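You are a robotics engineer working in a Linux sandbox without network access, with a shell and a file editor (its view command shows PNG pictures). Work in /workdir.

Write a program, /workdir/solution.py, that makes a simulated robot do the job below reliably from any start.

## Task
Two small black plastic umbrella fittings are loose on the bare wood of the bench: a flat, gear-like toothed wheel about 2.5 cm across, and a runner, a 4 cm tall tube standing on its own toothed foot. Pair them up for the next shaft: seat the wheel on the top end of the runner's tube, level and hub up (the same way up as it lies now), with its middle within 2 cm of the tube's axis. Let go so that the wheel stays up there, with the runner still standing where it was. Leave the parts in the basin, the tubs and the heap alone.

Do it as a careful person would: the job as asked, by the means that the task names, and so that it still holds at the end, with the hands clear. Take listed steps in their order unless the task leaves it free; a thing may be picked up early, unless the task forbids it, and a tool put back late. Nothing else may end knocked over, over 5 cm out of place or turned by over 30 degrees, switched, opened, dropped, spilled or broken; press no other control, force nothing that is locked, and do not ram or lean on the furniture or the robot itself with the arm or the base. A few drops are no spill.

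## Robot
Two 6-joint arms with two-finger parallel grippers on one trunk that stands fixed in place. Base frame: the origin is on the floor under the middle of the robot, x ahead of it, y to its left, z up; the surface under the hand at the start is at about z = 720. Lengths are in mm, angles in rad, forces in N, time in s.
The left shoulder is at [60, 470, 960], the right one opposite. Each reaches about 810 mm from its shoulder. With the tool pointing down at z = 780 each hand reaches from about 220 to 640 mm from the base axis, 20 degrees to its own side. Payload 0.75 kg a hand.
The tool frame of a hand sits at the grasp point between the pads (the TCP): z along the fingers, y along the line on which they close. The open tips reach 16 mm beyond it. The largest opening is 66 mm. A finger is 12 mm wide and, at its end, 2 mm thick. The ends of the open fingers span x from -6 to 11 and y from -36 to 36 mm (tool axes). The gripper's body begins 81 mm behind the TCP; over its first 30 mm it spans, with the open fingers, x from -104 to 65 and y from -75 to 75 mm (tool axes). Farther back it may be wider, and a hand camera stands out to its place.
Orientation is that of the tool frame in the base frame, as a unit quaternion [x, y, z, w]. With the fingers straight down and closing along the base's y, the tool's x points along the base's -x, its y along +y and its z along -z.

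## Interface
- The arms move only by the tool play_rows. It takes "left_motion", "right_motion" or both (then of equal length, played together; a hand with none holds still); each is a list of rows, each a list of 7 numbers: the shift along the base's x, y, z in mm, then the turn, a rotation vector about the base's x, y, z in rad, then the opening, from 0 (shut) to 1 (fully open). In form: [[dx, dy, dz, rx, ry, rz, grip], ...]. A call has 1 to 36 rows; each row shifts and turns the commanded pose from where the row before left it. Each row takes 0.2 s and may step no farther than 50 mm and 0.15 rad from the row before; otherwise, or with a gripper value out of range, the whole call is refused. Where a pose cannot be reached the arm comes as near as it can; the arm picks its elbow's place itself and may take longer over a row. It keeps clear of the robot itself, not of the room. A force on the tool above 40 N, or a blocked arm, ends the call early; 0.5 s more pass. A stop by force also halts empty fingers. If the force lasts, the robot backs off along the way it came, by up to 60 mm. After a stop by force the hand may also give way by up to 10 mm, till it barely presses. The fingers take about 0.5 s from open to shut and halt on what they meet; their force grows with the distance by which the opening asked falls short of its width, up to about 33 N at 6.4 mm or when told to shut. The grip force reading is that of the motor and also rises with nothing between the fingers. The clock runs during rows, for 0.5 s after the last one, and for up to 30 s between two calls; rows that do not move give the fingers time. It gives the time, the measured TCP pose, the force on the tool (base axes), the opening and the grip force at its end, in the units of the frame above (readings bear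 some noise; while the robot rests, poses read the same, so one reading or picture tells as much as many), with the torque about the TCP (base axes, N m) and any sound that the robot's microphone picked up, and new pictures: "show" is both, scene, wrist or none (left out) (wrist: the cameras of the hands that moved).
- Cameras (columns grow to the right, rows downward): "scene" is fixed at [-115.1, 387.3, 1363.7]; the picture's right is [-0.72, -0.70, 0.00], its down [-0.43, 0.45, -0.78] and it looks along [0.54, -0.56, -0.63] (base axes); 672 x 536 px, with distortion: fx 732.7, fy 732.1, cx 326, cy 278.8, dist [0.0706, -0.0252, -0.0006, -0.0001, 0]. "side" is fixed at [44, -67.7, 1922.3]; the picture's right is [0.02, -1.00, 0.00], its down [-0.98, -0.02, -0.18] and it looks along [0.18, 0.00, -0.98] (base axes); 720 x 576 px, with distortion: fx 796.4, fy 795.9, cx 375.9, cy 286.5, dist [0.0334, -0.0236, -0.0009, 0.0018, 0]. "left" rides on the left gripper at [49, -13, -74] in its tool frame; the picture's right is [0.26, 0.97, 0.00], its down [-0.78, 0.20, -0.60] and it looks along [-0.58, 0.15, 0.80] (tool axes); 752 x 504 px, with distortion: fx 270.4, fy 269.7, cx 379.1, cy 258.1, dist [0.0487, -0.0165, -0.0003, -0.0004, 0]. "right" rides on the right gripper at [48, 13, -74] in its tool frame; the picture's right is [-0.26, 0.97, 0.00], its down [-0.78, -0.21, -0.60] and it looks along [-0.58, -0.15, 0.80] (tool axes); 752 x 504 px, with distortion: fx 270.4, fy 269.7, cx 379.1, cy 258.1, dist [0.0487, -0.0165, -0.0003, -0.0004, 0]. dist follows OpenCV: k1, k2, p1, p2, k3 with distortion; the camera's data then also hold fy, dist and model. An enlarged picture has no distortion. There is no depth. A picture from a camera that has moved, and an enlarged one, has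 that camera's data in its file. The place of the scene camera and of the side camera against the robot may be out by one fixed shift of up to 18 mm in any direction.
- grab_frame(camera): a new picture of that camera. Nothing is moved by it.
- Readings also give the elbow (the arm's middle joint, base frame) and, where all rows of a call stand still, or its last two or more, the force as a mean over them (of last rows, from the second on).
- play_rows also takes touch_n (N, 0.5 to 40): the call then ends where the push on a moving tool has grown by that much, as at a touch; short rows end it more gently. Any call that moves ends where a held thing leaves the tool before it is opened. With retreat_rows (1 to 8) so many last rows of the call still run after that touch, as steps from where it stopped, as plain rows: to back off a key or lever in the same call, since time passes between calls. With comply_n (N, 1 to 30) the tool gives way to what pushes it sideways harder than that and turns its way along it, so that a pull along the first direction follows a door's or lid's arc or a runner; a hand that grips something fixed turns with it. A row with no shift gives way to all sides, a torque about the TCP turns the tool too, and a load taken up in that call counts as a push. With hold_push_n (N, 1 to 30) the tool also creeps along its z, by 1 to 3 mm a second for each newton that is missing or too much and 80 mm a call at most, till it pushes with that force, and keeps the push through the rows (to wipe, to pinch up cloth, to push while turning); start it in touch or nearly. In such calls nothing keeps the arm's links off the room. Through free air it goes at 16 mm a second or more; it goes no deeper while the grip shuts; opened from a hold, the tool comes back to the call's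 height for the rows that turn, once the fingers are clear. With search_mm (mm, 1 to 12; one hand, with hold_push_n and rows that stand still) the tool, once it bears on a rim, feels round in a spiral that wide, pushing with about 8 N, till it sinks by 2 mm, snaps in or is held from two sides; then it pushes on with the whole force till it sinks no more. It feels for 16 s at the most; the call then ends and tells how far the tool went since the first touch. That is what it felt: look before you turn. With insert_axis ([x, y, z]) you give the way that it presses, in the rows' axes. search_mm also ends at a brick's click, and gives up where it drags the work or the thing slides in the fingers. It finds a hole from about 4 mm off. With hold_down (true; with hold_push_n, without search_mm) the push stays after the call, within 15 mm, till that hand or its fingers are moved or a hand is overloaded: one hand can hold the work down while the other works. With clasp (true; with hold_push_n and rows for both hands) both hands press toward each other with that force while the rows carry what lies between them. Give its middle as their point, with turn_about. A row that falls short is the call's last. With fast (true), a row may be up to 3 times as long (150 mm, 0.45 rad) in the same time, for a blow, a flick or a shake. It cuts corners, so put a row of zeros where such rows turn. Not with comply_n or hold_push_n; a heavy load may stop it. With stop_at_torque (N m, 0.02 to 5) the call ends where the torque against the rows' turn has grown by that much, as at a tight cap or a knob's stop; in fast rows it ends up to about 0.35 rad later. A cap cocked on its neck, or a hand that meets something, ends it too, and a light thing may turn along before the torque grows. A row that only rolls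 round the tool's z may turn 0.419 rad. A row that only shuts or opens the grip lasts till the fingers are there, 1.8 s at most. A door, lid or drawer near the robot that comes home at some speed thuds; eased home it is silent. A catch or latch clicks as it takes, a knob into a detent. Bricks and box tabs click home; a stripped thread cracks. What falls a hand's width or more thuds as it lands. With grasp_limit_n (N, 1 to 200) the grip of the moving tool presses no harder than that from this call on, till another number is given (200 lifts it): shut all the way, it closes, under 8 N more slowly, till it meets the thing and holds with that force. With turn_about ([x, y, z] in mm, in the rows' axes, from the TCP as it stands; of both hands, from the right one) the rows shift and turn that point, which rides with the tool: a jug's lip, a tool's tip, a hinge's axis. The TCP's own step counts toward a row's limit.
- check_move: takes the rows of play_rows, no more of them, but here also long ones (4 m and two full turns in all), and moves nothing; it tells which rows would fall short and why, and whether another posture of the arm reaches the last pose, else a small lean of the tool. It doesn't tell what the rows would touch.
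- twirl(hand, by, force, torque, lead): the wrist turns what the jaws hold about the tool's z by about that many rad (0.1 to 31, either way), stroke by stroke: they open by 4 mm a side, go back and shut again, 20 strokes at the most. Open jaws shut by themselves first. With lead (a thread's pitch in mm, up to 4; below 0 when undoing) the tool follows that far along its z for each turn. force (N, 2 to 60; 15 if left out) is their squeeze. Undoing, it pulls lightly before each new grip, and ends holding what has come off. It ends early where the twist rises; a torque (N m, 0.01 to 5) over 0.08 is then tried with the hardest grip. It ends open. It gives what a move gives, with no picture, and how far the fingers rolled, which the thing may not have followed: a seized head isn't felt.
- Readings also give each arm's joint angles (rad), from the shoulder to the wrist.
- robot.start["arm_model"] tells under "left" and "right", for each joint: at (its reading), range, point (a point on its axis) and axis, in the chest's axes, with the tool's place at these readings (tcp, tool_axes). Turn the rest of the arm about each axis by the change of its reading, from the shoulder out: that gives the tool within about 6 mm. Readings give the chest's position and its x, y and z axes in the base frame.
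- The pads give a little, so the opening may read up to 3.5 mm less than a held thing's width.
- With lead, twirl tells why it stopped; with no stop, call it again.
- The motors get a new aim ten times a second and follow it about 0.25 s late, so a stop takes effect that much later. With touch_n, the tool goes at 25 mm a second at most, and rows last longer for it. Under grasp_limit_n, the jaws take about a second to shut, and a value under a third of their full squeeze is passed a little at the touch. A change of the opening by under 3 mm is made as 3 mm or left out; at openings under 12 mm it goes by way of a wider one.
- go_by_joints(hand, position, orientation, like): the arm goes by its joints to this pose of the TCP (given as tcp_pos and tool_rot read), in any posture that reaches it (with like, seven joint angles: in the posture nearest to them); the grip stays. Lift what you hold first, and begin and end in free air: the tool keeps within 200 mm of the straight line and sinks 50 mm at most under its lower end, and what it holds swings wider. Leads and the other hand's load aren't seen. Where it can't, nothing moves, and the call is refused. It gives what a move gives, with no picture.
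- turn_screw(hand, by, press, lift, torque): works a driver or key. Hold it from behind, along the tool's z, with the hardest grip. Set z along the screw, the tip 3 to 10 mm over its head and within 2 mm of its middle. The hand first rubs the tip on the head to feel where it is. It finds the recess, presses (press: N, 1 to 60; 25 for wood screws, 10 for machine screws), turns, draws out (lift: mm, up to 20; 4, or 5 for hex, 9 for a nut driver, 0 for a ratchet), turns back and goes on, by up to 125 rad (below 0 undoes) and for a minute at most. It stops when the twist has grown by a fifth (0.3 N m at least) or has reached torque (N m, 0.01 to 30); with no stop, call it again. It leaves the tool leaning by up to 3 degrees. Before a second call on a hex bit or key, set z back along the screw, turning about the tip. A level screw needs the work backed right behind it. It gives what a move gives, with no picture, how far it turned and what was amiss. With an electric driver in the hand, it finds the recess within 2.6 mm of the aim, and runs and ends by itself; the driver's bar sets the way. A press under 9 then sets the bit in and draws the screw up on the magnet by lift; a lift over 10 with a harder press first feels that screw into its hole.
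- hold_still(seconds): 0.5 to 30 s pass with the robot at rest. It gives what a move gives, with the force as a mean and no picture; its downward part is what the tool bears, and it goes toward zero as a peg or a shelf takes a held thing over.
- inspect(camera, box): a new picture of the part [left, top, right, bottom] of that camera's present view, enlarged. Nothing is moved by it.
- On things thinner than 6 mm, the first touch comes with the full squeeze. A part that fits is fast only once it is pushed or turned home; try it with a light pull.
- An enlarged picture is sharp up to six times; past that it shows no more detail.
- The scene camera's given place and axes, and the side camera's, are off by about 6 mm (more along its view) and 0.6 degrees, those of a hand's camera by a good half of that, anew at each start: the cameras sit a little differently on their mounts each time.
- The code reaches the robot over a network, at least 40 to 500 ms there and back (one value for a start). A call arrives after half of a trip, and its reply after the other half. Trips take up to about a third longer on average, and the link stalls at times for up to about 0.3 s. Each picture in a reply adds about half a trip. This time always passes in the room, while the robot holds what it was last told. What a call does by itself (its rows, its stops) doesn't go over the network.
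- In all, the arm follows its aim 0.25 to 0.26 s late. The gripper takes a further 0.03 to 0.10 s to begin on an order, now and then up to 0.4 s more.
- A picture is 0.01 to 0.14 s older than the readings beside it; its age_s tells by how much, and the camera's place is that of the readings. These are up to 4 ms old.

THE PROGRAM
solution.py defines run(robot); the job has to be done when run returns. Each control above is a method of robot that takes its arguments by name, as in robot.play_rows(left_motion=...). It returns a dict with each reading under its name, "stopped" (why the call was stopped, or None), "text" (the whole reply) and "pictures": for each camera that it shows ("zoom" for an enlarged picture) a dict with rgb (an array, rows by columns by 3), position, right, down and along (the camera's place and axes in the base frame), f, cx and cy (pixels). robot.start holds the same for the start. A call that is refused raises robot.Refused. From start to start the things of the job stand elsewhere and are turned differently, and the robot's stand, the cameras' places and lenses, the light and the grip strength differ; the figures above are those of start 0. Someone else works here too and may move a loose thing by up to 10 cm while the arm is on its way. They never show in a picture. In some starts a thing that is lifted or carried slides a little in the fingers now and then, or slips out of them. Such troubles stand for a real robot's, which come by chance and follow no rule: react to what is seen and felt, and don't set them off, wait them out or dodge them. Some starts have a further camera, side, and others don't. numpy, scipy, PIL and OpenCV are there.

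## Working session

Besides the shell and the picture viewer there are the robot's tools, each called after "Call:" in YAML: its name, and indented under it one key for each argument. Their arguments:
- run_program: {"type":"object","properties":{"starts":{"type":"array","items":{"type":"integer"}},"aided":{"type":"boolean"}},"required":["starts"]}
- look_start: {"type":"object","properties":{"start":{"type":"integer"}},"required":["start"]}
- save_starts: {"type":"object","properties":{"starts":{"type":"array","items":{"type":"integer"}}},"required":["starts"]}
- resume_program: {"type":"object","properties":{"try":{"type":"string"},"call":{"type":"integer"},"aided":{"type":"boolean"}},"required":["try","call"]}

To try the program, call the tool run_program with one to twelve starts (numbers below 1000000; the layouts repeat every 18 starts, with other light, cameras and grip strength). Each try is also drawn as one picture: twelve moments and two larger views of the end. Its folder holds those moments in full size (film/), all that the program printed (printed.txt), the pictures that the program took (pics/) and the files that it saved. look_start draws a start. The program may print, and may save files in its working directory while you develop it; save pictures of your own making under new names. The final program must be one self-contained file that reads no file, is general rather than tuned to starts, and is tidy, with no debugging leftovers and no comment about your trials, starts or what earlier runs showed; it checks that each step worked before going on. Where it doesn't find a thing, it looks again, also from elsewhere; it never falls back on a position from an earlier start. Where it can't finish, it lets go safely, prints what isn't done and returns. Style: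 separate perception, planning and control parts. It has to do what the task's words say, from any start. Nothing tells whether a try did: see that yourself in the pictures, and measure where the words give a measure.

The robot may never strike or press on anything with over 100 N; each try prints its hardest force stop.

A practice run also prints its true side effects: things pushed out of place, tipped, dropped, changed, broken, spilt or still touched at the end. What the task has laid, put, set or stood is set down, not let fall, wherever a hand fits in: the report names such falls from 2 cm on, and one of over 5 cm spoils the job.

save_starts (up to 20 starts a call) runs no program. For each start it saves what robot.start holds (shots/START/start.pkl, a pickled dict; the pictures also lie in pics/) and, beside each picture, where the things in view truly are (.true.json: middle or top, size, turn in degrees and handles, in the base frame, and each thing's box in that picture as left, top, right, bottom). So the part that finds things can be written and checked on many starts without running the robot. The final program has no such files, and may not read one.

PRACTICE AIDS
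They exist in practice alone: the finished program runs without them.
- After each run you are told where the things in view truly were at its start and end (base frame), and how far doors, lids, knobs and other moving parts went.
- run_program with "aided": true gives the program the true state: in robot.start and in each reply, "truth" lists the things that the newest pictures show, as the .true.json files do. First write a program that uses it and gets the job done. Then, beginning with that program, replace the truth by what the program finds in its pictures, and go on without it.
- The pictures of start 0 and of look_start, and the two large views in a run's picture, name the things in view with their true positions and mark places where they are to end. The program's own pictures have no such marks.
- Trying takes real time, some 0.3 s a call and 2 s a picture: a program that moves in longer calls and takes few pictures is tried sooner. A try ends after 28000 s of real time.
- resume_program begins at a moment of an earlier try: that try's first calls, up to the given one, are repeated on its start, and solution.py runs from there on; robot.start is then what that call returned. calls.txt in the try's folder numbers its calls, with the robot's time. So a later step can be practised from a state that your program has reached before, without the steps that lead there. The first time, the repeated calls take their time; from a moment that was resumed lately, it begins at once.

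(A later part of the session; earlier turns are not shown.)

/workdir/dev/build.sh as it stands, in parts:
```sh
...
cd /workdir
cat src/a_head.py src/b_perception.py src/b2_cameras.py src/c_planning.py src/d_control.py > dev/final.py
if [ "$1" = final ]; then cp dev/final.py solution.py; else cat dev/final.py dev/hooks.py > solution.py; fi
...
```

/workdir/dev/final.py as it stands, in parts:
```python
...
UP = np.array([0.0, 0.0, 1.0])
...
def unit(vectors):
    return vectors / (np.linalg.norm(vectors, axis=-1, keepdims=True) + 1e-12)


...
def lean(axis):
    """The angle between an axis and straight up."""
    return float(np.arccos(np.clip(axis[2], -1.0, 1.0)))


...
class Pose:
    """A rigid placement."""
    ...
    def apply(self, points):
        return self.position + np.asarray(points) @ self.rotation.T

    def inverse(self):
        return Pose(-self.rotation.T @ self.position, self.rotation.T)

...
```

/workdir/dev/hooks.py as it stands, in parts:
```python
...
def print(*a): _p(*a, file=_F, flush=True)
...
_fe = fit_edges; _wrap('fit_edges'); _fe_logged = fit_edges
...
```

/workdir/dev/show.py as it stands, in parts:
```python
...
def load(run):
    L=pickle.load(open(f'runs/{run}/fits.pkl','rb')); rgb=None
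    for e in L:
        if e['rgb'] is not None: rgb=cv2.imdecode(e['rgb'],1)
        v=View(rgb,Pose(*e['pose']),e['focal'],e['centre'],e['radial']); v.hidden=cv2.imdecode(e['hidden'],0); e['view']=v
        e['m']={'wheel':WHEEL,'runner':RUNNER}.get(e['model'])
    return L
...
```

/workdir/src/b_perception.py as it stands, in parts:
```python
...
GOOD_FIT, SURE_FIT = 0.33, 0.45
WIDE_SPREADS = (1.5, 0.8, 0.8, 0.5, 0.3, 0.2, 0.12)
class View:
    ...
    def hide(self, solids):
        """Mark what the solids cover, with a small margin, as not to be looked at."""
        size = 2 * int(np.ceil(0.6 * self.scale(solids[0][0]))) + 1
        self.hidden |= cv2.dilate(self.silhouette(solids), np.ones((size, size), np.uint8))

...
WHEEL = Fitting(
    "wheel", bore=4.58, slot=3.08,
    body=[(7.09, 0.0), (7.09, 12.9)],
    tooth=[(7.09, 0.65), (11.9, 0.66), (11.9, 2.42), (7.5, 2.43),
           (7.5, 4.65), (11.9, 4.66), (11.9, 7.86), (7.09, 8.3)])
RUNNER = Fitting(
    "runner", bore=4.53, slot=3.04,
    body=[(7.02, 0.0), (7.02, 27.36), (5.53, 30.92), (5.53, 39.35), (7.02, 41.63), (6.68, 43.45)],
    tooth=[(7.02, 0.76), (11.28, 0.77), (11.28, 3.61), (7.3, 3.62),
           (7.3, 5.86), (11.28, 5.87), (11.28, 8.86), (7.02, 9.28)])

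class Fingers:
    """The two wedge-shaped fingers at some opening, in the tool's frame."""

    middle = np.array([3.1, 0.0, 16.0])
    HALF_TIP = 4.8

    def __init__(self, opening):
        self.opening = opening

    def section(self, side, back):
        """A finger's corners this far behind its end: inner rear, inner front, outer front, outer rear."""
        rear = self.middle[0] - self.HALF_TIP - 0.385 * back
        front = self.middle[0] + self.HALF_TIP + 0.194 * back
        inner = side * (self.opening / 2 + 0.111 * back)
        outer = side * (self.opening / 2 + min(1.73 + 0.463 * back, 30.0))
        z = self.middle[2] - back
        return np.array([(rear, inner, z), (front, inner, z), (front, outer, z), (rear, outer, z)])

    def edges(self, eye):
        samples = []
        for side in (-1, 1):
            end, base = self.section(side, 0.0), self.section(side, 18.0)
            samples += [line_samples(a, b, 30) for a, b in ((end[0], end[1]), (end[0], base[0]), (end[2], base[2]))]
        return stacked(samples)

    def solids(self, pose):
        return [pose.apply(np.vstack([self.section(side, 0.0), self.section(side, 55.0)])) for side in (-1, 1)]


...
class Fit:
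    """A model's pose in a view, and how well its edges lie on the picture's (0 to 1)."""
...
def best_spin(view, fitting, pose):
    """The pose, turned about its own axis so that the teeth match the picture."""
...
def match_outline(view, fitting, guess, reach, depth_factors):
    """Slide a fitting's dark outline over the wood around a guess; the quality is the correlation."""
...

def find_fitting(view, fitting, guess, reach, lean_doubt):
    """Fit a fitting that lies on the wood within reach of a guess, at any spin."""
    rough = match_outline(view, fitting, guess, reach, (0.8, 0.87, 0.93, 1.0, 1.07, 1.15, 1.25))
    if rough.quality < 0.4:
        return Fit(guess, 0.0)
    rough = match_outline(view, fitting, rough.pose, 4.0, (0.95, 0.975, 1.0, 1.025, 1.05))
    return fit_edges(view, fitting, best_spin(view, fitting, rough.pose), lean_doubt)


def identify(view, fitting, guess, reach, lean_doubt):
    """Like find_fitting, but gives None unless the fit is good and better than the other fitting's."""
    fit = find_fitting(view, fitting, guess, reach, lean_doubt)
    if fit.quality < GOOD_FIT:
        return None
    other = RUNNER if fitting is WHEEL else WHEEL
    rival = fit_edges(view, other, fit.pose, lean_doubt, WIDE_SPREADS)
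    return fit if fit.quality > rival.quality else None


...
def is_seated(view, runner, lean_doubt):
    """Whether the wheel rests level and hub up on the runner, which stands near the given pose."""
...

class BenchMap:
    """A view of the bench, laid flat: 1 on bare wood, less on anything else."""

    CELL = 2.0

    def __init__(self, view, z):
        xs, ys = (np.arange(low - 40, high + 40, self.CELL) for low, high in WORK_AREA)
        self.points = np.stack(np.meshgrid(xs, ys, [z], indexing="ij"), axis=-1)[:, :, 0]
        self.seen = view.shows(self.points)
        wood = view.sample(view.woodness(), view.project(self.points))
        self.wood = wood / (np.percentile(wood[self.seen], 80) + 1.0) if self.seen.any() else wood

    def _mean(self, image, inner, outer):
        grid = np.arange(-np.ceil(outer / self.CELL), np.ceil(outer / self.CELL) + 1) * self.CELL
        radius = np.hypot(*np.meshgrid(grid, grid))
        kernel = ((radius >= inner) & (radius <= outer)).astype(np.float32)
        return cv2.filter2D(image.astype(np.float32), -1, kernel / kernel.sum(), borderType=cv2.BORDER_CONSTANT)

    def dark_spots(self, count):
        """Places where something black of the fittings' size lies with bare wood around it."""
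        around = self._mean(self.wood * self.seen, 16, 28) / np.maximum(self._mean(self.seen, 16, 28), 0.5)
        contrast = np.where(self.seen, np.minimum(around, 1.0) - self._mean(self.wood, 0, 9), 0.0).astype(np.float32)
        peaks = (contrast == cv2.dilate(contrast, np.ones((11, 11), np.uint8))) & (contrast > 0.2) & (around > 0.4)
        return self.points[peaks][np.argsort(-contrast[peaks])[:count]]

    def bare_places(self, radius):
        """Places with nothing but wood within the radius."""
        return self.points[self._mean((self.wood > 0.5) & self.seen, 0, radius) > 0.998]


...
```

```bash
cd /workdir; cat src/d_control.py; cat dev/hooks.py dev/show.py dev/lg.sh
```

```text
# ---------------------------------------------------------------------------
# Control: the arms, and the steps of the job
# ---------------------------------------------------------------------------

FULL_OPENING = 66.0
GRIP_FORCE = 20.0
HELD_WIDTHS = (18.0, 26.0)
ATTEMPTS = 12


class Setback(Exception):
    """A step didn't work; the job goes on from what is seen."""


class Unfinished(Exception):
    """The job can't be finished."""


class Arm:
    """Brings an arm's readings to a wanted pose.

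    Friction makes each joint stop short of its command by bias + play one way
    and bias - play the other. Both are learned, and added to the command.
    """

    BIAS = np.array([0.0, -0.028, -0.009, 0.0, 0.0, 0.0])
    PLAY = np.array([0.003, 0.023, 0.006, 0.004, 0.0045, 0.004])
    SAG = 26.0
    WEIGHTS = np.array([1.0, 1.0, 1.0, 200.0, 200.0, 200.0])

    def __init__(self, robot, side):
        self.robot, self.side = robot, side
        self.linkage = Linkage(robot.start, side)
        self.bias, self.play = self.BIAS.copy(), self.PLAY.copy()
        self.moves = 0
        self._read(robot.start)
        self.command, self.opening = self.reading, self.width
        self.command_known = False

    def _read(self, reply):
        rotation = Rotation.from_quat(reply[f"{self.side}_tool_rot"]).as_matrix()
        self.reading = Pose(reply[f"{self.side}_tcp_pos"], rotation)
        self.width = reply[f"{self.side}_gripper_width"]
        self.joints = reply[f"{self.side}_joint angles"]
        self.jacobian = self.linkage.jacobian(self.joints)

    def _joint_step(self, goal):
        weighted = self.jacobian * self.WEIGHTS[:, None]
        return np.linalg.solve(weighted.T @ weighted + 25.0 * np.eye(6),
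                               weighted.T @ (self.WEIGHTS * self.reading.step_to(goal)))

    def _send(self, commands, **options):
        steps = []
        for command in commands:
            for pose in self.command.way_to(command, 30.0, 0.13):
                steps.append(self.command.step_to(pose).tolist())
                self.command = pose
        rows = [step + [min(self.opening / FULL_OPENING, 1.0)] for step in steps]
        for first in range(0, len(rows), 36):
            reply = self.robot.play_rows(**{f"{self.side}_motion": rows[first:first + 36]}, **options)
            self._read(reply)
            if reply["stopped"]:
                self.command, self.command_known = self.reading.stepped(self.jacobian @ self.bias), False
                raise Setback(f"the {self.side} arm was stopped: {reply['stopped']}")

    def _reset_command(self, pose):
        """Rows only add to the command, so it is given outright whenever it isn't known."""
        try:
            reply = self.robot.go_by_joints(hand=self.side, position=pose.position.tolist(), like=list(self.joints),
                                            orientation=Rotation.from_matrix(pose.rotation).as_quat().tolist())
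        except self.robot.Refused:
            return
        self._read(reply)
        self.command, self.command_known = pose, True

    def sweep(self, way):
        """Follow a long way through free air, never below it."""
        if not self.command_known:
            self._reset_command(way[0].shifted(UP * self.SAG))
        self._send([pose.shifted(UP * self.SAG) for pose in way] + [way[-1].shifted(UP * self.SAG)])

    def move(self, goal):
        """Go a short way, gently and to about a millimetre."""
        sense = np.clip(self._joint_step(goal) / 0.002, -1.0, 1.0)
        lead = self.jacobian @ (self.bias + sense * self.play)
        self._send([pose.stepped(lead) for pose in (self.reading, *self.reading.way_to(goal, 8.0, 0.04, 2), goal)])
        miss = np.clip(self._joint_step(goal), -0.03, 0.03) * np.abs(sense)
        self.moves += 1
        self.bias += (0.35 + 0.4 / self.moves) * miss
        self.play = np.clip(self.play + 0.15 * sense * miss, 0.3 * self.PLAY, 2.0 * self.PLAY)

    def lower_until_held(self, depth):
        """Go down in small steps until something bears the hand; tells whether it came to that."""
        start = self.reading.position[2] - self.command.position[2]
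        for _ in range(int(depth / 4.0)):
            self._send([self.command.shifted(-UP * 2.0), self.command.shifted(-UP * 4.0)])
            if self.reading.position[2] - self.command.position[2] - start > 6.0:
                return True
        return False

    def set_opening(self, opening):
        self.opening = opening
        self._send([self.command], grasp_limit_n=GRIP_FORCE)


class Hand:
    """An arm that is steered by its camera."""

    def __init__(self, robot, side):
        self.side = side
        self.arm = Arm(robot, side)
        self.camera = HandCamera(robot, self.arm)
        self.linkage = self.arm.linkage

    @property
    def tool(self):
        return self.camera.tool

    @property
    def holds_wheel(self):
        return self.camera.grip is not None

    def _as_read(self, tool):
        return Pose(tool.position, self.camera.correction.T @ tool.rotation)

    def move(self, tool):
        self.arm.move(self._as_read(tool))

    def risen(self):
        """The present pose, or the one above it where the fingertips clear the runner."""
        tips = self.tool.apply(Fingers.middle)[2] - BENCH_Z
        return self.tool.shifted(UP * max(HOVER_HEIGHT - tips, 0.0))

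    def rise(self):
        if self.risen().position[2] > self.tool.position[2] + 5.0:
            self.move(self.risen())

    def travel(self, tool):
        self.rise()
        self.arm.sweep([self._as_read(pose) for pose in plan_way(self.linkage, self.risen(), tool)])

    def park(self):
        self.travel(Pose((380.0, 420.0 * SIDES[self.side], 940.0), tool_rotation(0.0, 0.0)))

    def release(self):
        self.camera.grip = None
        self.arm.set_opening(APPROACH_OPENING)

    def check_hold(self):
        """Make sure that the wheel is still between the fingers, and note how it sits there."""
        if not (HELD_WIDTHS[0] < self.arm.width < HELD_WIDTHS[1] and self.camera.sight_held()):
            raise Setback("the wheel isn't in the fingers as it should be")

    def close_in(self, aim, pause_at=0.0):
        """Come down on the pose that aim() gives, asking it anew after each step."""
        for _ in range(24):
            goal = aim()
            step = self.tool.step_to(goal)
            aside, height, twist = np.linalg.norm(step[:2]), -step[2], np.linalg.norm(step[3:])
            if aside > 2.4 or twist > 0.04:
                stop = max(0.42 * height, min(2.0 * aside + 60.0 * twist, 18.0))
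            elif height > 1.5:
                stop = 0.3 * height if height > 10.0 else 0.3
            else:
                return
            if height > pause_at + 12.0:
                stop = max(stop, pause_at)
            too_low = height < min(stop - 3.0, 10.0)
            self.move(self.tool.shifted(UP * (stop - height)) if too_low else backed_off(goal, stop))
        raise Setback("the hand didn't settle where it was wanted")


class Job:
    """Finds the fittings, takes the wheel and seats it on the runner."""

    def __init__(self, robot):
        self.hands = {side: Hand(robot, side) for side in SIDES}
        self.linkages = [hand.linkage for hand in self.hands.values()]
        self.cameras = [Camera(robot, name) for name in ("scene", "side") if name in robot.start["pictures"]]
        self.bench = Bench()
        self.hand = None

    def do(self):
        for hand in self.hands.values():
            hand.park()
        for _ in range(ATTEMPTS):
            try:
                if self.hand is None or not self.hand.holds_wheel:
                    self.take_wheel()
                if self.deliver_wheel():
                    return
            except Setback as setback:
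                print(f"Trying again: {setback}.")
                self.recover()
        raise Unfinished("no attempt worked")

    def employ(self, hand):
        """Only one hand is over the bench at a time."""
        if self.hand not in (None, hand):
            self.hand.park()
        self.hand = hand

    def recover(self):
        hand = self.hand
        if hand is None:
            return
        if hand.holds_wheel and hand.arm.width < 5.0:
            hand.release()
        hand.rise()

    def lookouts(self):
        """The cameras to search with, moving the arms out of the way or to new viewpoints in between."""
        if self.hand is not None:
            yield self.hand.camera
        yield from self.cameras
        if self.hand is not None:
            self.employ(None)
            yield from self.cameras
        for hand in self.hands.values():
            self.employ(hand)
            for x, y in ((320.0, 230.0), (440.0, 150.0), (330.0, 40.0)):
                place = np.array([x, y * SIDES[hand.side], BENCH_Z + 150.0])
                hand.travel(Pose(place, tool_rotation(hand.linkage.bearing(place), 0.0)))
                yield hand.camera

    def locate(self, fitting):
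        for camera in self.lookouts():
            found = camera.spot(fitting)
            if found is not None:
                return found
        raise Unfinished(f"the {fitting.name} wasn't found")

    def take_wheel(self):
        bench = self.bench
        bench.runner, _ = self.locate(RUNNER)
        bench.wheel, bench.clutter = self.locate(WHEEL)
        stance = plan_grasp(self.linkages, bench)
        if stance is None:
            raise Unfinished("neither hand can reach the wheel")
        hand = self.hands[stance.side]
        self.employ(hand)
        hand.travel(backed_off(stance.tool, HOVER_HEIGHT))
        if not hand.camera.calibrated:
            hand.camera.calibrate()
        hand.release()
        wheel = Pose(bench.wheel)

        def aim():
            nonlocal wheel
            wheel = hand.camera.sight(WHEEL, wheel)
            if wheel is None:
                raise Setback("the wheel isn't where it was")
            goal = stance.tool.shifted(wheel.position - bench.wheel)
            if hand.tool.position[2] - goal.position[2] > RUNNER.height:
                self.check_way_down(goal, wheel.position, stance.cost)
            return goal

        hand.close_in(aim, pause_at=RUNNER.height + 10.0)
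        hand.camera.grip = hand.tool.inverse() @ wheel
        hand.arm.set_opening(0.0)
        try:
            hand.check_hold()
        except Setback:
            hand.release()
            raise

    def check_way_down(self, goal, wheel, planned_cost):
        """Make sure that a runner close by isn't more in the hand's way than the plan allowed for."""
        if np.linalg.norm(self.bench.runner - wheel) > 170.0:
            return
        found = self.hand.camera.spot(RUNNER)
        if found is not None:
            self.bench.runner = found[0]
            if stance_cost(self.hand.linkage, goal, HOVER_HEIGHT, self.bench.runner) > planned_cost + 5.0:
                raise Setback("the runner is in the way")

    def deliver_wheel(self):
        """Seat the held wheel, or pass it on by way of the bench; tells whether it is seated."""
        hand = self.hand
        stance = plan_seating(hand.linkage, hand.camera.grip, self.bench.runner, hand.risen())
        if stance is None:
            self.lay_wheel_down()
            return False
        hand.travel(backed_off(stance.tool, SEAT_HOVER_HEIGHT))
        runner = Pose(self.bench.runner)

        def aim():
            nonlocal runner
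            hand.check_hold()
            runner = hand.camera.sight(RUNNER, runner)
            if runner is None:
                self.bench.runner, _ = self.locate(RUNNER)
                raise Setback("the runner isn't where it was")
            wheel = hand.tool @ hand.camera.grip
            seat = Pose(runner.apply(UP * RUNNER.height), righting(wheel.axis) @ wheel.rotation)
            return seat @ hand.camera.grip.inverse()

        hand.close_in(aim)
        hand.release()
        hand.move(hand.tool.shifted(UP * SEAT_HOVER_HEIGHT))
        seated = hand.camera.sees_wheel_seated(runner)
        self.employ(None)
        if not (seated or any(camera.sees_wheel_seated(runner) for camera in self.cameras)):
            raise Setback("the wheel didn't stay on the runner")
        return True

    def lay_wheel_down(self):
        hand = self.hand
        places = np.vstack([BenchMap(camera.frame(), BENCH_Z).bare_places(42.0) for camera in self.cameras])
        places = places[::max(len(places) // 120, 1)]
        stance = plan_relay(hand.linkage, hand.camera.grip, self.linkages, self.bench.runner, places, hand.risen())
        if stance is None:
            raise Unfinished("there is no free place for the wheel")
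        hand.travel(backed_off(stance.tool, HOVER_HEIGHT))
        for height in (30.0, 12.0):
            hand.move(backed_off(stance.tool, height))
        if not hand.arm.lower_until_held(40.0):
            raise Setback("the bench wasn't felt under the wheel")
        hand.release()
        hand.rise()


def run(robot):
    try:
        Job(robot).do()
        print("The wheel is seated on the runner.")
    except Unfinished as reason:
        print(f"Not done: the wheel isn't seated on the runner, as {reason}.")


# ---- dev hooks ----
import pickle as _pk, time as _tm
np.set_printoptions(precision=1, suppress=True, linewidth=200)
_p = print; _F = open('log.txt', 'w')
def print(*a): _p(*a, file=_F, flush=True)
_LOG = []; _S = dict(t=0.0, n=0, truth=None)
def _wrap(name):
    f = globals()[name]
    def g(view, model, guess, *a):
        t0 = _tm.process_time(); r = f(view, model, guess, *a)
        _LOG.append(dict(kind=name, rgb=cv2.imencode('.png', view.rgb)[1] if not _LOG or _S.get('v') is not view else None, pose=(view.pose.position, view.pose.rotation), focal=view.focal, centre=view.centre, radial=view.radial,
                         hidden=cv2.imencode('.png', view.hidden)[1], model=getattr(model, 'name', 'fingers'), guess=(guess.position, guess.rotation), args=a, fit=(r.pose.position, r.pose.rotation), q=r.quality, call=_S['n']))
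        _S['v'] = view
        print(f'  [{len(_LOG)-1}] {name[:5]} {getattr(model,"name","")} q {r.quality:.2f} at {r.pose.position} d {r.pose.position-guess.position} lean {np.degrees(lean(r.pose.axis)):.1f} px/mm {view.scale(r.pose.position):.1f} {_tm.process_time()-t0:.1f}s')
        return r
    globals()[name] = g
_wrap('find_fitting'); _wrap('track_fitting')
_fe = fit_edges; _wrap('fit_edges'); _fe_logged = fit_edges
import sys as _sys
def fit_edges(*a):
    return (_fe_logged if _sys._getframe(1).f_code.co_name in ('sight', 'identify') else _fe)(*a)
_MOVES = []
_mv = Arm.move
def _move(self, goal):
    st = self.reading.step_to(goal); j = self._joint_step(goal)
    r0 = self.reading; c0 = self.command; J0 = self.jacobian; _mv(self, goal); _MOVES.append(dict(side=self.side, need=j, lag=self._joint_step(self.command), miss=self._joint_step(goal), q=self.joints, J=self.jacobian, J0=J0, step=st, cart=goal.step_to(self.reading), lagc=self.reading.step_to(self.command), t=_S['t'])); e = goal.step_to(self.reading)
    print(f' move {st[:3]} {np.degrees(st[3:])} -> miss {e[:3]} {np.degrees(e[3:])} | j {np.round(j*1e3).astype(int)} jm {self._joint_step(goal)*1e3} b {np.round(self.bias*1e3).astype(int)} p {np.round(self.play*1e3).astype(int)}')
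Arm.move = _move
_sw = Arm.sweep
def _sweep(self, way):
    _sw(self, way); e = way[-1].step_to(self.reading)
    print(f' sweep {self.side} to {way[-1].position} n {len(way)} miss {e[:3]} {np.degrees(e[3:])}')
Arm.sweep = _sweep
_cal = HandCamera.calibrate
def _calib(self):
    m = self.mount; _cal(self); e = m.step_to(self.mount); print(' calib', self.calibrated, e[:3], np.degrees(e[3:]))
HandCamera.calibrate = _calib
_sh = HandCamera.sight_held
def _held(self):
    r = _sh(self); print('  grip', self.grip.position, 'axis', np.round(self.grip.axis*57.3,1), 'w', self.arm.width); return r
HandCamera.sight_held = _held
_is = is_seated
def is_seated(*a):
    r = _is(*a); w, ru = Pose(*_LOG[-1]['fit']), Pose(*_LOG[-2]['fit']); o = ru.inverse() @ w
    print(' seated?', r, o.position - UP*RUNNER.height, '%.1f deg q %.2f %.2f' % (np.degrees(lean(o.axis)), _LOG[-2]['q'], _LOG[-1]['q'])); return r
_pg = plan_grasp
def plan_grasp(l, b):
    s = _pg(l, b)
    if s: print('plan', s.side, 'tilt %.0f cost %.1f' % (180-np.degrees(lean(s.tool.axis)), s.cost), 'swivel %.0f' % np.degrees([x for x in l if x.side == s.side][0].swivel(s.tool)), b.wheel, b.runner, 'clutter', len(b.clutter))
    return s
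class _Spy:
    def __init__(self, robot): self._r = robot; self.start = robot.start; self.Refused = robot.Refused
    def __getattr__(self, name):
        def call(**k):
            r = getattr(self._r, name)(**k); _S['n'] += 1; _S['t'] = r.get('time_s', _S['t'])
            if r.get('stopped'): print('STOPPED', _S['n'], r['stopped'])
            if 'grasp_limit_n' in k: print(' grip call', _S['n'], 't', _S['t'], [(r[h+'_gripper_width'], r[h+'_grasp_force']) for h in SIDES])
            for t in r.get('truth') or []:
                if 'notch' in t['name'] or 'runner' in t['name']:
                    v = (t['centre'], t.get('tilt'))
                    if _S.get(t['name']) != v: _S[t['name']] = v; print('   TRUTH', t['name'][:14], v)
            return r
        return call
_run = run
def run(robot):
    try: _run(_Spy(robot))
    finally:
        print('calls', _S['n'], 'time', _S['t']); _pk.dump(_LOG, open('fits.pkl', 'wb')); _F.close(); _pk.dump(_MOVES, open('moves.pkl', 'wb'))
        _p('\n'.join(l for l in open('log.txt').read().split('\n') if l[:1] not in (' ', '') or 'seated?' in l)[-900:])
import pickle,sys
exec(''.join(open(f'src/{n}.py').read() for n in ('a_head','b_perception')))
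np.set_printoptions(precision=1,suppress=True,linewidth=200)
def load(run):
    L=pickle.load(open(f'runs/{run}/fits.pkl','rb')); rgb=None
    for e in L:
        if e['rgb'] is not None: rgb=cv2.imdecode(e['rgb'],1)
        v=View(rgb,Pose(*e['pose']),e['focal'],e['centre'],e['radial']); v.hidden=cv2.imdecode(e['hidden'],0); e['view']=v
        e['m']={'wheel':WHEEL,'runner':RUNNER}.get(e['model'])
    return L
def draw(v,m,pose,guess=None,label=''):
    im=(255*(v.rgb[:,:,::-1]/255.)**0.7).astype(np.uint8).copy()
    cs,_=cv2.findContours(v.hidden,cv2.RETR_LIST,cv2.CHAIN_APPROX_NONE); cv2.drawContours(im,cs,-1,(255,128,0),1)
    for p in v.project(pose.apply(placed_edges(v,m,pose)[0])): cv2.circle(im,tuple(np.round(p*16).astype(int).tolist()),14,(0,255,0),-1,cv2.LINE_AA,4)
    if guess is not None: cv2.drawMarker(im,tuple(v.project(guess.position).astype(int).tolist()),(0,0,255))
    cv2.putText(im,label,(5,25),0,0.8,(0,255,255),2)
    return cv2.resize(im,(640,int(640*im.shape[0]/im.shape[1])),interpolation=cv2.INTER_AREA)
def sheet(ims,name='dev/a.png',n=3):
    h=max(i.shape[0] for i in ims); ims=[np.pad(i,((0,h-i.shape[0]),(0,0),(0,0))) for i in ims]
    while len(ims)>n and len(ims)%n: ims.append(ims[0]*0)
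    cv2.imwrite(name,np.vstack([np.hstack(ims[k:k+n]) for k in range(0,len(ims),n)]))
if __name__=='__main__':
    ims=[]
    for a in sys.argv[1:]:
        if 'start' in a: L=load(a); continue
        e=L[int(a)]; ims.append(draw(e['view'],e['m'],Pose(*e['fit']),Pose(*e['guess']),f"{a} {e['model']} {e['q']:.2f}"))
    sheet(ims)
#!/bin/sh
# usage: lg.sh run [from] [to]
grep -v "^  grip " runs/$1/log.txt | sed 's/ | j .*//' | cut -c1-170 | sed -n "${2:-1},${3:-200}p"
```

```bash
cd /workdir; for r in 012_start19 012_start22 012_start23 012_start25; do echo == $r; grep -n -B6 -A1 "seated?" runs/$r/log.txt | sed 's/ | j .*//' | cut -c1-170 | head -40; done; ls runs/012_start19 runs/012_start19/pics | head -80
```

```text
== 012_start19
83-   TRUTH upright runner ([364.0, 73.0, 742.0], 1)
84-  [39] fit_e runner q 0.49 at [362.5  72.4 718.1] d [-0.1 -0.3  0.5] lean 1.2 px/mm 6.7 0.1s
85- grip call 58 t 54.5 [(36.2, 0.0), (66.0, 0.1)]
86-   TRUTH upright runner ([364.0, 74.0, 742.0], 0)
87- move [ 0.  0. 25.] [-0. -0. -0.] -> miss [ 1.  -0.1 -0.7] [ 0.2  0.1 -0.2]
88-  [40] find_ runner q 0.22 at [365.3  86.1 743. ] d [ 2.2 14.8 24.8] lean 2.2 px/mm 6.7 0.3s
89: seated? False [  9.6  10.7 -18.9] 3.4 deg q 0.49 0.22
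90- sweep left to [380. 420. 940.] n 22 miss [-3.  -3.1 11.2] [ 0.3  2.2 -0.2]
91-  [41] find_ runner q 0.18 at [445.   46.6 834. ] d [ 81.8 -24.8 115.8] lean 0.3 px/mm 8.2 0.3s
92: seated? False [-22.8 -89.   44.6] 2.3 deg q 0.22 0.18
93-  [42] find_ runner q 0.21 at [326.6 105.2 880.7] d [-36.5  33.9 162.5] lean 0.2 px/mm 6.1 0.3s
94: seated? False [ -6.9 131.9   3.4] 0.2 deg q 0.18 0.21
95-Trying again: the wheel didn't stay on the runner.
== 012_start22
54-  [23] fit_e runner q 0.50 at [457.2 -68.4 716.5] d [0.4 0.2 0.1] lean 0.0 px/mm 6.6 0.1s
55- grip call 40 t 61.3 [(35.9, 0.1), (66.0, 0.1)]
56-   TRUTH fallen notch ([454.0, -69.0, 770.0], 0)
57- move [ 0.  0. 25.] [ 0. -0.  0.] -> miss [-0.2 -0.1 -3.1] [ 0.5  0.4 -0.1]
58-  [24] find_ runner q 0.43 at [457.1 -68.9 715. ] d [-0.1 -0.5 -1.5] lean 0.4 px/mm 5.4 0.3s
59-  [25] track wheel q 0.54 at [456.5 -69.8 758.5] d [-0.2 -1.1  0. ] lean 0.1 px/mm 6.2 0.1s
60: seated? True [ 0.1 -1.1  0. ] 0.6 deg q 0.43 0.54
61- sweep left to [380. 420. 940.] n 23 miss [-1.8  0.2 14.6] [ 0.3  1.6 -0.1]
== 012_start23
57-  grip [ 5.6 -0.4 18.5] axis [-17.9  -0.  -54.4] w 23.1
58-  [23] fit_e runner q 0.47 at [ 392.2 -168.   717.5] d [ 0.3 -0.   0.1] lean 0.1 px/mm 6.8 0.1s
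59- grip call 39 t 44.7 [(66.0, 0.0), (36.0, 0.2)]
60-   TRUTH fallen notch ([391.0, -172.0, 770.0], 0)
61- move [ 0.  0. 25.] [0. 0. 0.] -> miss [5.5 3.9 7.8] [ 0.9 -1.1 -0.1]
62-  [24] find_ runner q 0.21 at [ 391.4 -179.5  743.6] d [ -0.9 -11.6  26.1] lean 2.6 px/mm 6.9 0.3s
63: seated? False [ -6.4  -9.7 -17.4] 2.6 deg q 0.47 0.21
64- sweep right to [ 380. -420.  940.] n 19 miss [-2.1 -1.2 11.8] [-0.2  2.2  0.4]
65-  [25] find_ runner q 0.32 at [ 368.8 -196.7  690.7] d [-23.4 -28.8 -26.8] lean 0.4 px/mm 3.9 0.3s
66: seated? False [-29.7   0.8 -95.6] 2.6 deg q 0.21 0.32
67-  [26] find_ runner q 0.19 at [ 372.1 -164.8  828.2] d [-20.2   3.1 110.7] lean 0.3 px/mm 6.6 0.3s
68: seated? False [31.6  9.4 93.9] 0.0 deg q 0.32 0.19
69-Trying again: the wheel didn't stay on the runner.
--
131-   TRUTH fallen notch ([393.0, -170.0, 771.0], 0)
132-  [59] fit_e runner q 0.49 at [ 391.5 -167.3  718. ] d [-0.3 -0.3  0.3] lean 0.3 px/mm 6.6 0.1s
133- grip call 91 t 99.9 [(66.0, 0.0), (36.0, 0.0)]
134-   TRUTH fallen notch ([393.0, -170.0, 770.0], 0)
135- move [ 0.  0. 25.] [ 0. -0. -0.] -> miss [1.1 0.2 2.4] [ 0.  -0.3 -0.2]
136-  [60] find_ runner q 0.19 at [ 393.4 -182.7  744.5] d [  1.9 -15.8  26.5] lean 0.8 px/mm 6.8 0.2s
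137: seated? False [ -6.1 -14.5 -17. ] 0.5 deg q 0.49 0.19
138- sweep right to [ 380. -420.  940.] n 22 miss [-7.2  1.5 13.2] [-0.5  2.2  0.5]
139-  [61] find_ runner q 0.21 at [512.1 -70.8 897.2] d [120.6  96.1 179.2] lean 0.8 px/mm 5.1 0.2s
140: seated? False [144.2 -72.1 111.2] 1.1 deg q 0.19 0.21
141-  [62] find_ runner q 0.16 at [ 359.4 -159.8  878.1] d [-32.1   7.2 160.1] lean 0.2 px/mm 7.1 0.3s
142: seated? False [-171.8   42.   -61.1] 0.8 deg q 0.21 0.16
143-Trying again: the wheel didn't stay on the runner.
--
201-  grip [ 4.  -0.4 16.7] axis [-17.6  -0.4 -54.5] w 23.1
202-  [89] fit_e runner q 0.46 at [ 392.5 -167.8  716.9] d [ 0.1  0.1 -0.8] lean 1.2 px/mm 6.7 0.1s
203- grip call 142 t 156.5 [(66.0, 0.0), (36.2, 0.1)]
204-   TRUTH upright runner ([392.0, -170.0, 742.0], 0)
205- move [ 0.  0. 25.] [-0.  0. -0.] -> miss [0.7 1.6 1.1] [ 0.3 -0.   0.1]
206-  [90] find_ runner q 0.21 at [ 391.2 -179.4  744.1] d [ -1.9 -12.7  27.2] lean 1.6 px/mm 7.0 0.2s
207: seated? False [ -7.3  -9.8 -16.4] 2.8 deg q 0.46 0.21
208- sweep right to [ 380. -420.  940.] n 19 miss [-9.  -0.9 13.3] [-0.4  2.4  0.7]
209-  [91] find_ runner q 0.21 at [512.2 -71.  898.4] d [119.1  95.7 181.5] lean 0.1 px/mm 5.1 0.3s
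210: seated? False [157.9 -53.5 106.2] 1.6 deg q 0.21 0.21
211-  [92] find_ runner q 0.18 at [ 359.4 -158.2  881.9] d [-33.8   8.5 165. ] lean 0.1 px/mm 7.2 0.3s
212: seated? False [-165.7   59.4  -59.6] 0.2 deg q 0.21 0.18
== 012_start25
55-  [22] track wheel q 0.51 at [ 415.2 -242.   765.6] d [ 0. -0. -0.] lean 0.3 px/mm 10.6 0.1s
56-  grip [ 5.8 -0.3 19. ] axis [-23.5   0.4 -52.3] w 23.2
57-  [23] fit_e runner q 0.47 at [ 415.9 -243.   721.9] d [ 0.1 -0.  -0. ] lean 0.4 px/mm 6.7 0.1s
58- grip call 39 t 59.9 [(66.0, 0.2), (36.2, 0.1)]
59- move [ 0.  0. 25.] [-0. -0.  0.] -> miss [1.6 1.9 7.6] [ 0.9 -0.8 -0.1]
60-  [24] find_ runner q 0.26 at [ 408.  -240.   739.8] d [-8.3  3.2 17.9] lean 4.0 px/mm 6.3 0.3s
61: seated? False [ -5.8   6.4 -25.6] 3.6 deg q 0.47 0.26
62- sweep right to [ 380. -420.  940.] n 11 miss [-4.4  2.7 12.4] [-0.5  2.3 -0. ]
63-  [25] find_ runner q 0.22 at [ 498.3 -125.3  913. ] d [ 82.  117.9 191.1] lean 0.8 px/mm 4.5 0.3s
64: seated? False [111.   86.2 134.2] 4.7 deg q 0.26 0.22
65-  [26] find_ runner q 0.28 at [ 387.4 -246.6  779.6] d [-28.9  -3.4  57.8] lean 1.8 px/mm 4.6 0.3s
66: seated? False [-163.8  -25.9 -174.9] 2.6 deg q 0.22 0.28
67-Trying again: the wheel didn't stay on the runner.
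runs/012_start19:
calls.txt
film
film.png
fits.pkl
log.txt
moves.pkl
pics
printed.txt
solution.py

runs/012_start19/pics:
000_left.json
000_left.png
000_right.json
000_right.png
000_scene.json
000_scene.png
000_side.json
000_side.png
006_scene.json
006_scene.png
007_zoom.json
007_zoom.png
008_scene.json
008_scene.png
009_zoom.json
009_zoom.png
012_zoom.json
012_zoom.png
014_zoom.json
014_zoom.png
015_left.json
015_left.png
016_zoom.json
016_zoom.png
019_zoom.json
019_zoom.png
020_zoom.json
020_zoom.png
022_left.json
022_left.png
023_zoom.json
023_zoom.png
024_scene.json
024_scene.png
025_zoom.json
025_zoom.png
026_left.json
026_left.png
027_zoom.json
027_zoom.png
028_zoom.json
028_zoom.png
029_zoom.json
029_zoom.png
030_scene.json
030_scene.png
031_zoom.json
031_zoom.png
034_zoom.json
034_zoom.png
037_zoom.json
037_zoom.png
039_zoom.json
039_zoom.png
041_zoom.json
041_zoom.png
044_zoom.json
044_zoom.png
046_zoom.json
046_zoom.png
050_zoom.json
050_zoom.png
051_zoom.json
051_zoom.png
053_zoom.json
053_zoom.png
054_zoom.json
054_zoom.png
```

```bash
cd /workdir; python3 dev/show.py 012_start19 40 41 42 012_start23 24 25 26 012_start25 24 25 26
```

```text
(no output)
```

View /workdir/dev/a.png

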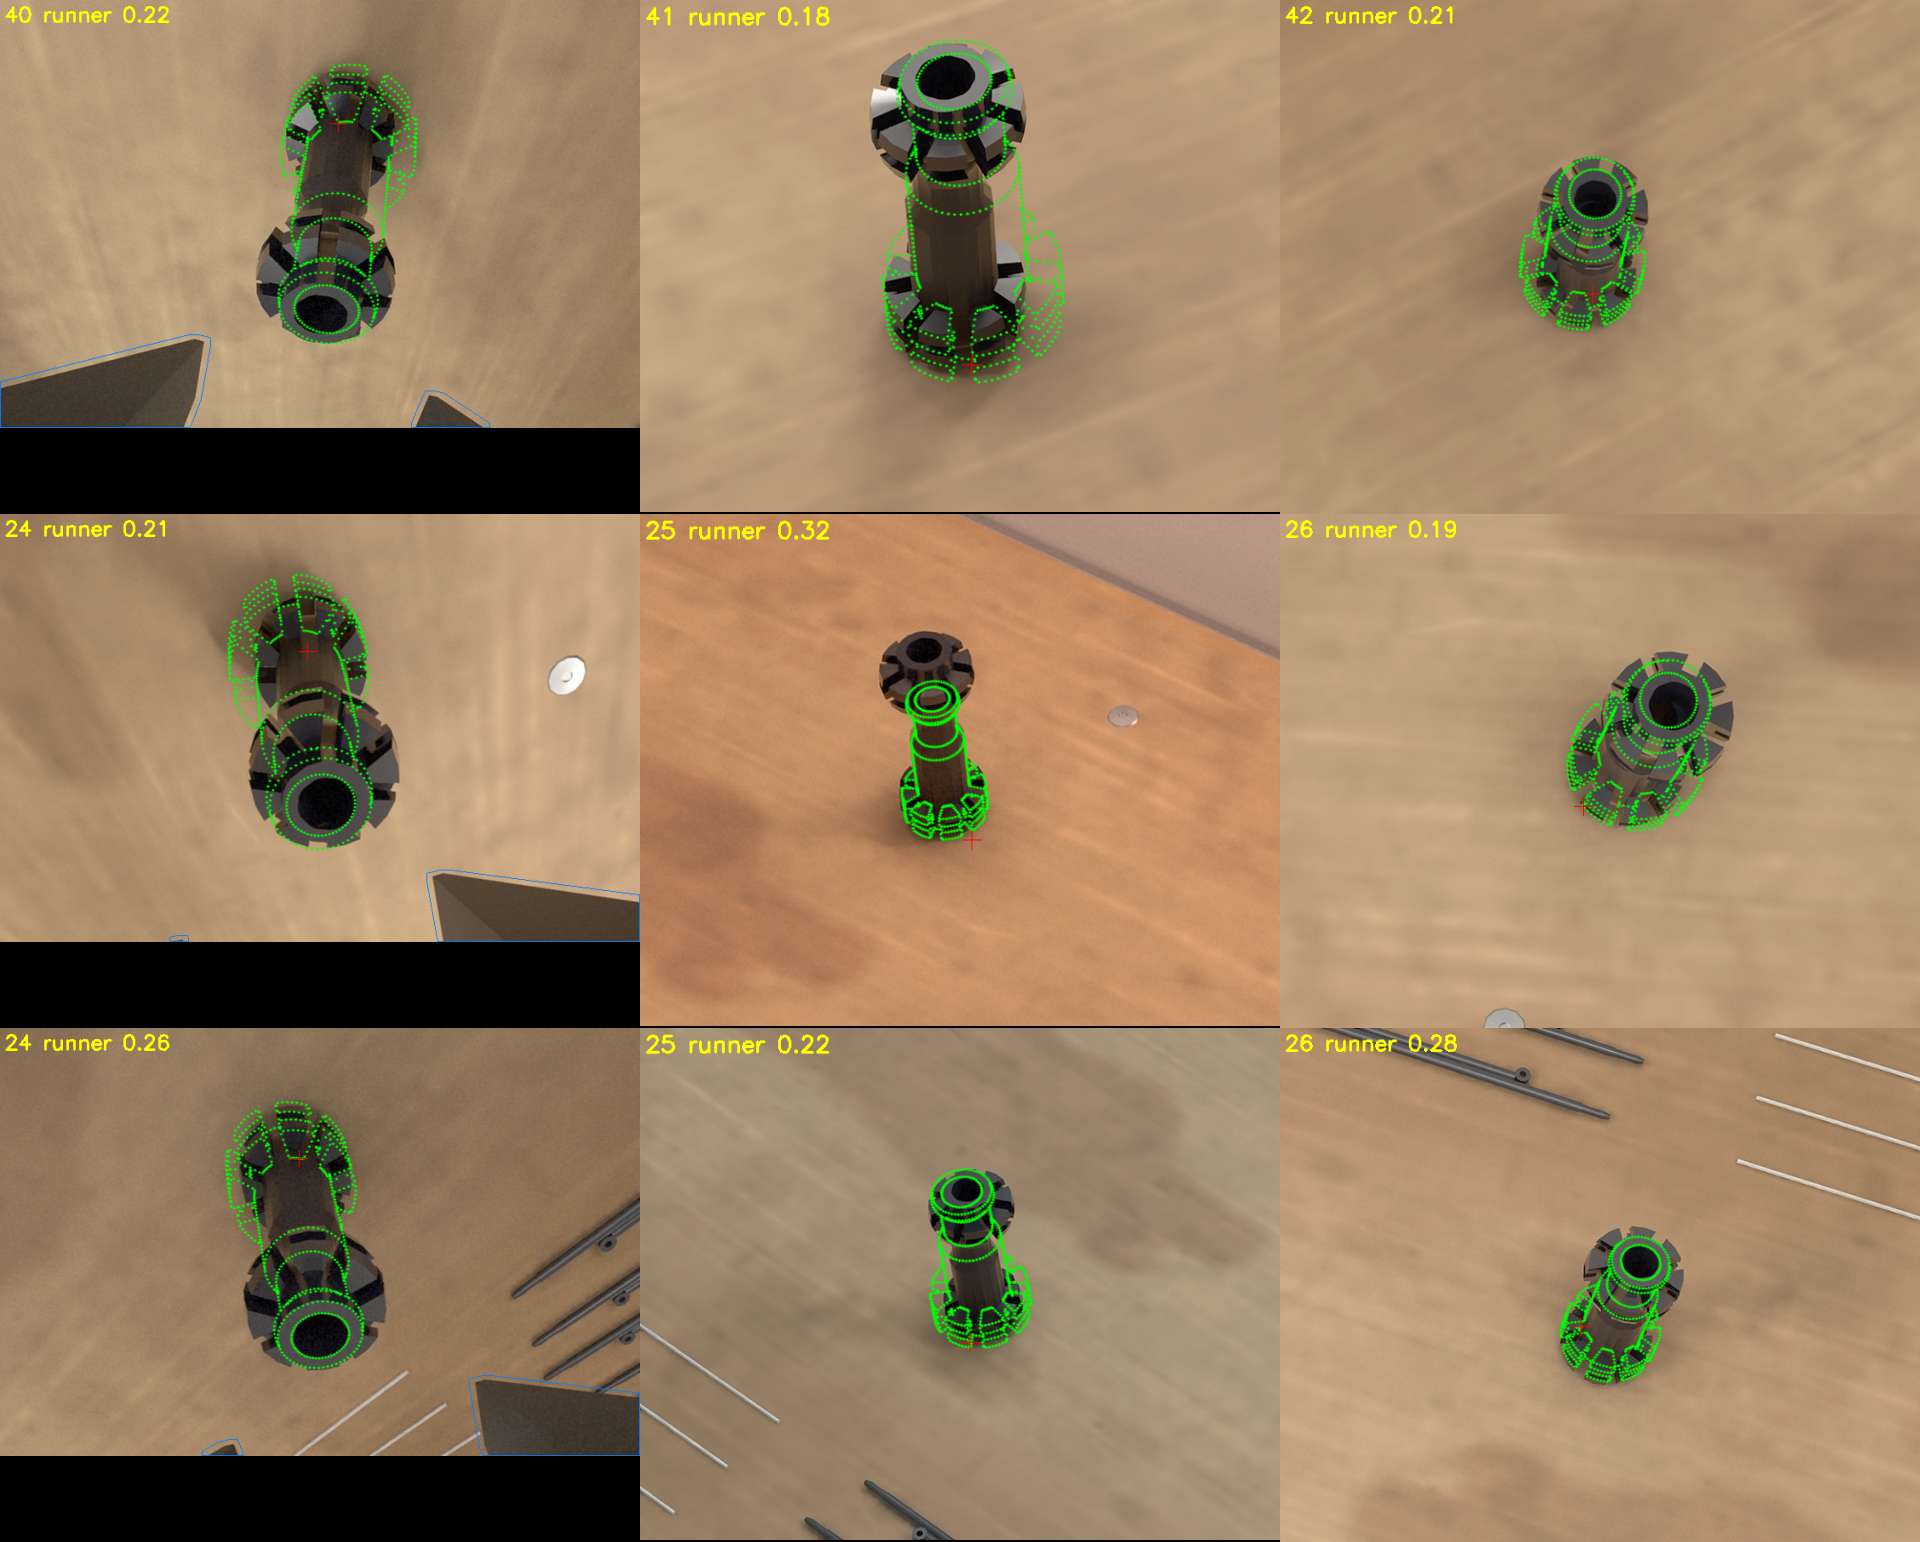

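```bash
cd /workdir; python3 - <<'EOF'
import re
p='src/b_perception.py'; s=open(p).read()
s=s.replace('''class Fingers:
    """The two wedge''','''class Pair:
    """The wheel seated on the runner, as far as its outline goes."""

    SEAT = Pose(UP * RUNNER.height)
    middle = UP * (RUNNER.height + WHEEL.height) / 2

    def solids(self, pose):
        return RUNNER.solids(pose) + WHEEL.solids(pose @ self.SEAT)


PAIR = Pair()


class Fingers:
    """The two wedge''')
old=s[s.index('def find_fitting('):s.index('def identify(')]
new='''def find_outline(view, model, guess, reach):
    """The rough pose of a dark thing on the wood within reach of a guess, or None."""
    rough = match_outline(view, model, guess, reach, (0.8, 0.87, 0.93, 1.0, 1.07, 1.15, 1.25))
    if rough.quality < 0.4:
        return None
    return match_outline(view, model, rough.pose, 4.0, (0.95, 0.975, 1.0, 1.025, 1.05)).pose


def find_fitting(view, fitting, guess, reach, lean_doubt):
    """Fit a fitting that lies on the wood within reach of a guess, at any spin."""
    rough = find_outline(view, fitting, guess, reach)
    if rough is None:
        return Fit(guess, 0.0)
    return fit_edges(view, fitting, best_spin(view, fitting, rough), lean_doubt)


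'''
s=s.replace(old,new)
old=s[s.index('def is_seated('):s.index('class BenchMap')]
new='''def is_seated(view, guess, reach, lean_doubt):
    """Whether the wheel rests level and hub up on the runner, which stands within reach of a guess."""
    rough = find_outline(view, PAIR, guess, reach)
    if rough is None:
        return False
    wheel = track_fitting(view, WHEEL, best_spin(view, WHEEL, rough @ PAIR.SEAT))
    view.hide(WHEEL.solids(wheel.pose))
    runner = fit_edges(view, RUNNER, best_spin(view, RUNNER, rough), lean_doubt, WIDE_SPREADS)
    seat = runner.pose @ PAIR.SEAT
    offset = seat.inverse() @ wheel.pose
    along_sight = unit(seat.inverse().apply(view.pose.position))
    across_sight = np.linalg.norm(offset.position - along_sight * (offset.position @ along_sight))
    return min(wheel.quality, runner.quality) > GOOD_FIT and across_sight < 6.0 and lean(offset.axis) < 0.15


'''
s=s.replace(old,new)
open(p,'w').write(s)
EOF
cat > dev/t_seat.py <<'EOF'
import sys,glob,re
exec(open('dev/show.py').read().split("if __name__")[0])
_tf=track_fitting; _fe=fit_edges; R={}
def track_fitting(*a):
    r=_tf(*a); R['w']=r; return r
def fit_edges(v,m,*a):
    r=_fe(v,m,*a)
    if m is RUNNER: R['r']=r
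    return r
ims=[]
for run in sorted(glob.glob('runs/012_*')):
    run=run[5:]; L=load(run); lines=open(f'runs/{run}/log.txt').read().split('\n')
    idx=[]
    for i,l in enumerate(lines):
        if 'seated?' in l:
            k=int(re.search(r'\[(\d+)\]',lines[i-1]).group(1))
            if L[k]['model']=='wheel': k-=1
            idx.append(k)
    for k in idx[:6]:
        e=L[k]; v=e['view']; R.clear(); hand=e['args'][1]>0.02
        ok=is_seated(v,Pose(*e['guess']),12.0 if hand else 25.0,e['args'][1])
        if 'w' in R:
            o=(R['r'].pose@PAIR.SEAT).inverse()@R['w'].pose
            print(run,k,'hand' if hand else 'fix ',ok,'q %.2f %.2f'%(R['w'].quality,R['r'].quality),o.position,'%.1f'%np.degrees(lean(o.axis)),R['r'].pose.position)
        else: print(run,k,ok,'no outline')
EOF
python3 dev/t_seat.py
```

```text
012_start19 40 hand True q 0.55 0.49 [ 0.8 -0.   0.2] 0.1 [363.8  70.8 716.9]
012_start19 41 fix  True q 0.57 0.48 [ 1.   2.5 -2.9] 0.5 [354.6  72.2 721. ]
012_start19 42 fix  True q 0.50 0.47 [ 2.  -2.  -5.6] 0.2 [369.   69.3 707.1]
012_start22 24 hand True q 0.54 0.51 [-0.8 -0.6 -0.1] 0.1 [456.9 -68.8 715.1]
012_start23 24 hand True q 0.54 0.48 [-1.8 -1.1 -0.4] 0.4 [ 392.  -167.7  716.7]
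012_start23 25 fix  True q 0.55 0.44 [-8.5 -2.1 -5.8] 0.1 [ 382.1 -185.3  710.9]
012_start23 26 fix  True q 0.51 0.46 [-3.  -1.9 -7.6] 0.8 [ 401.4 -176.2  710.6]
012_start23 60 hand True q 0.58 0.51 [ 1.  -0.5 -0.3] 0.1 [ 391.4 -166.5  717.4]
012_start23 61 fix  True q 0.53 0.44 [-3.2 -0.7 -3.2] 0.3 [ 381.8 -185.6  710.4]
012_start23 62 fix  True q 0.55 0.46 [ 1.7 -1.9 -5.7] 0.5 [ 401.2 -176.   711.8]
012_start25 24 hand True q 0.54 0.49 [-0.7  1.6  0. ] 0.2 [ 416.3 -244.7  721. ]
012_start25 25 fix  True q 0.55 0.46 [-2.5  2.7 -3.3] 0.6 [ 399.3 -256.5  708.4]
012_start25 26 fix  True q 0.53 0.50 [ 2.  -0.2 -6.2] 0.2 [ 413.6 -249.9  720.5]
012_start29 25 hand True q 0.56 0.49 [1.1 0.9 0.8] 0.3 [288.2 -20.2 716.2]
012_start29 26 fix  True q 0.57 0.51 [ 2.   2.3 -3.9] 0.8 [274.8 -37.6 716.4]
012_start29 27 fix  True q 0.53 0.49 [ 1.6 -2.  -8. ] 0.5 [278.1 -29.8 712. ]
012_start29 56 hand True q 0.54 0.47 [1.1 0.8 0.7] 0.8 [289.7 -19.3 716.6]
012_start29 57 fix  True q 0.58 0.50 [ 2.   3.3 -4.2] 0.1 [274.7 -37.5 716.3]
012_start29 58 fix  True q 0.52 0.48 [ 1.  -2.  -9.8] 0.6 [277.9 -29.6 713.1]
012_start30 22 hand True q 0.53 0.51 [-1.6  1.  -0.1] 0.1 [ 495.9 -168.8  720.2]
012_start31 23 hand True q 0.51 0.48 [0.7 0.2 0.2] 0.2 [ 376.1 -120.3  720.7]
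012_start31 24 fix  True q 0.56 0.47 [-0.  -2.4 -3.4] 0.2 [ 364.6 -133.8  724.1]
012_start31 25 fix  True q 0.51 0.48 [  5.   -1.1 -19.9] 1.1 [ 380.7 -113.3  710.7]
012_start33 27 hand True q 0.49 0.46 [ 0.9  0.4 -0.2] 0.7 [ 340.  -153.1  716.6]
012_start33 28 fix  True q 0.55 0.48 [-0.7  2.7 -3.3] 0.2 [ 325.2 -146.7  708.4]
012_start33 29 fix  True q 0.52 0.47 [ 2.5  0.1 -4.6] 0.3 [ 331.5 -156.3  720.4]
```

```bash
cd /workdir; python3 - <<'EOF'
p='src/b_perception.py'; s=open(p).read()
old=s[s.index('    along_sight = unit(seat'):s.index('class BenchMap')]
new='''    aside = np.linalg.norm(np.cross(offset.position, unit(seat.inverse().apply(view.pose.position))))
    return (min(wheel.quality, runner.quality) > GOOD_FIT and lean(offset.axis) < 0.12
            and aside < 6.0 and np.linalg.norm(offset.position) < 35.0)


'''
s=s.replace(old,new); open(p,'w').write(s)
EOF
cat > dev/t_seat2.py <<'EOF'
import sys,glob,re
exec(open('dev/t_seat.py').read().split("ims=[]\nfor run")[0])
for run in sorted(glob.glob('runs/012_*')):
    run=run[5:]; L=load(run); seen=set(); n=0
    for k,e in enumerate(L[:22]):
        if e['model']!='runner' or e['q']<0.43 or id(e['view'].rgb) in seen: continue
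        seen.add(id(e['view'].rgb)); v=e['view']; R.clear(); n+=1
        if n>3: break
        ok=is_seated(v,Pose(*e['fit']),20.0,e['args'][1] if e['kind']=='find_fitting' else e['args'][0])
        print(run,k,ok,'q %.2f %.2f'%(R['w'].quality,R['r'].quality) if R else '')
EOF
python3 dev/t_seat2.py; python3 dev/t_seat.py | grep -c True
```

```text
012_start19 0 False q 0.23 0.27
012_start19 7 False q 0.24 0.47
012_start19 13 False q 0.23 0.27
012_start22 0 False q 0.37 0.29
012_start22 7 False q 0.23 0.25
012_start22 10 False q 0.20 0.29
012_start23 0 False q 0.25 0.30
012_start23 14 False q 0.13 0.48
012_start23 17 False q 0.21 0.23
012_start25 0 False q 0.25 0.31
012_start25 14 False q 0.27 0.47
012_start25 17 False q 0.13 0.45
012_start29 0 False q 0.20 0.24
012_start29 17 False q 0.31 0.27
012_start29 20 False q 0.10 0.48
012_start30 0 False q 0.24 0.28
012_start30 14 False q 0.21 0.53
012_start30 17 False q 0.21 0.31
012_start31 0 False q 0.23 0.30
012_start31 15 False q 0.31 0.46
012_start31 18 False q 0.10 0.50
012_start33 0 False q 0.24 0.28
012_start33 7 False q 0.27 0.46
012_start33 16 False q 0.18 0.21
26
```

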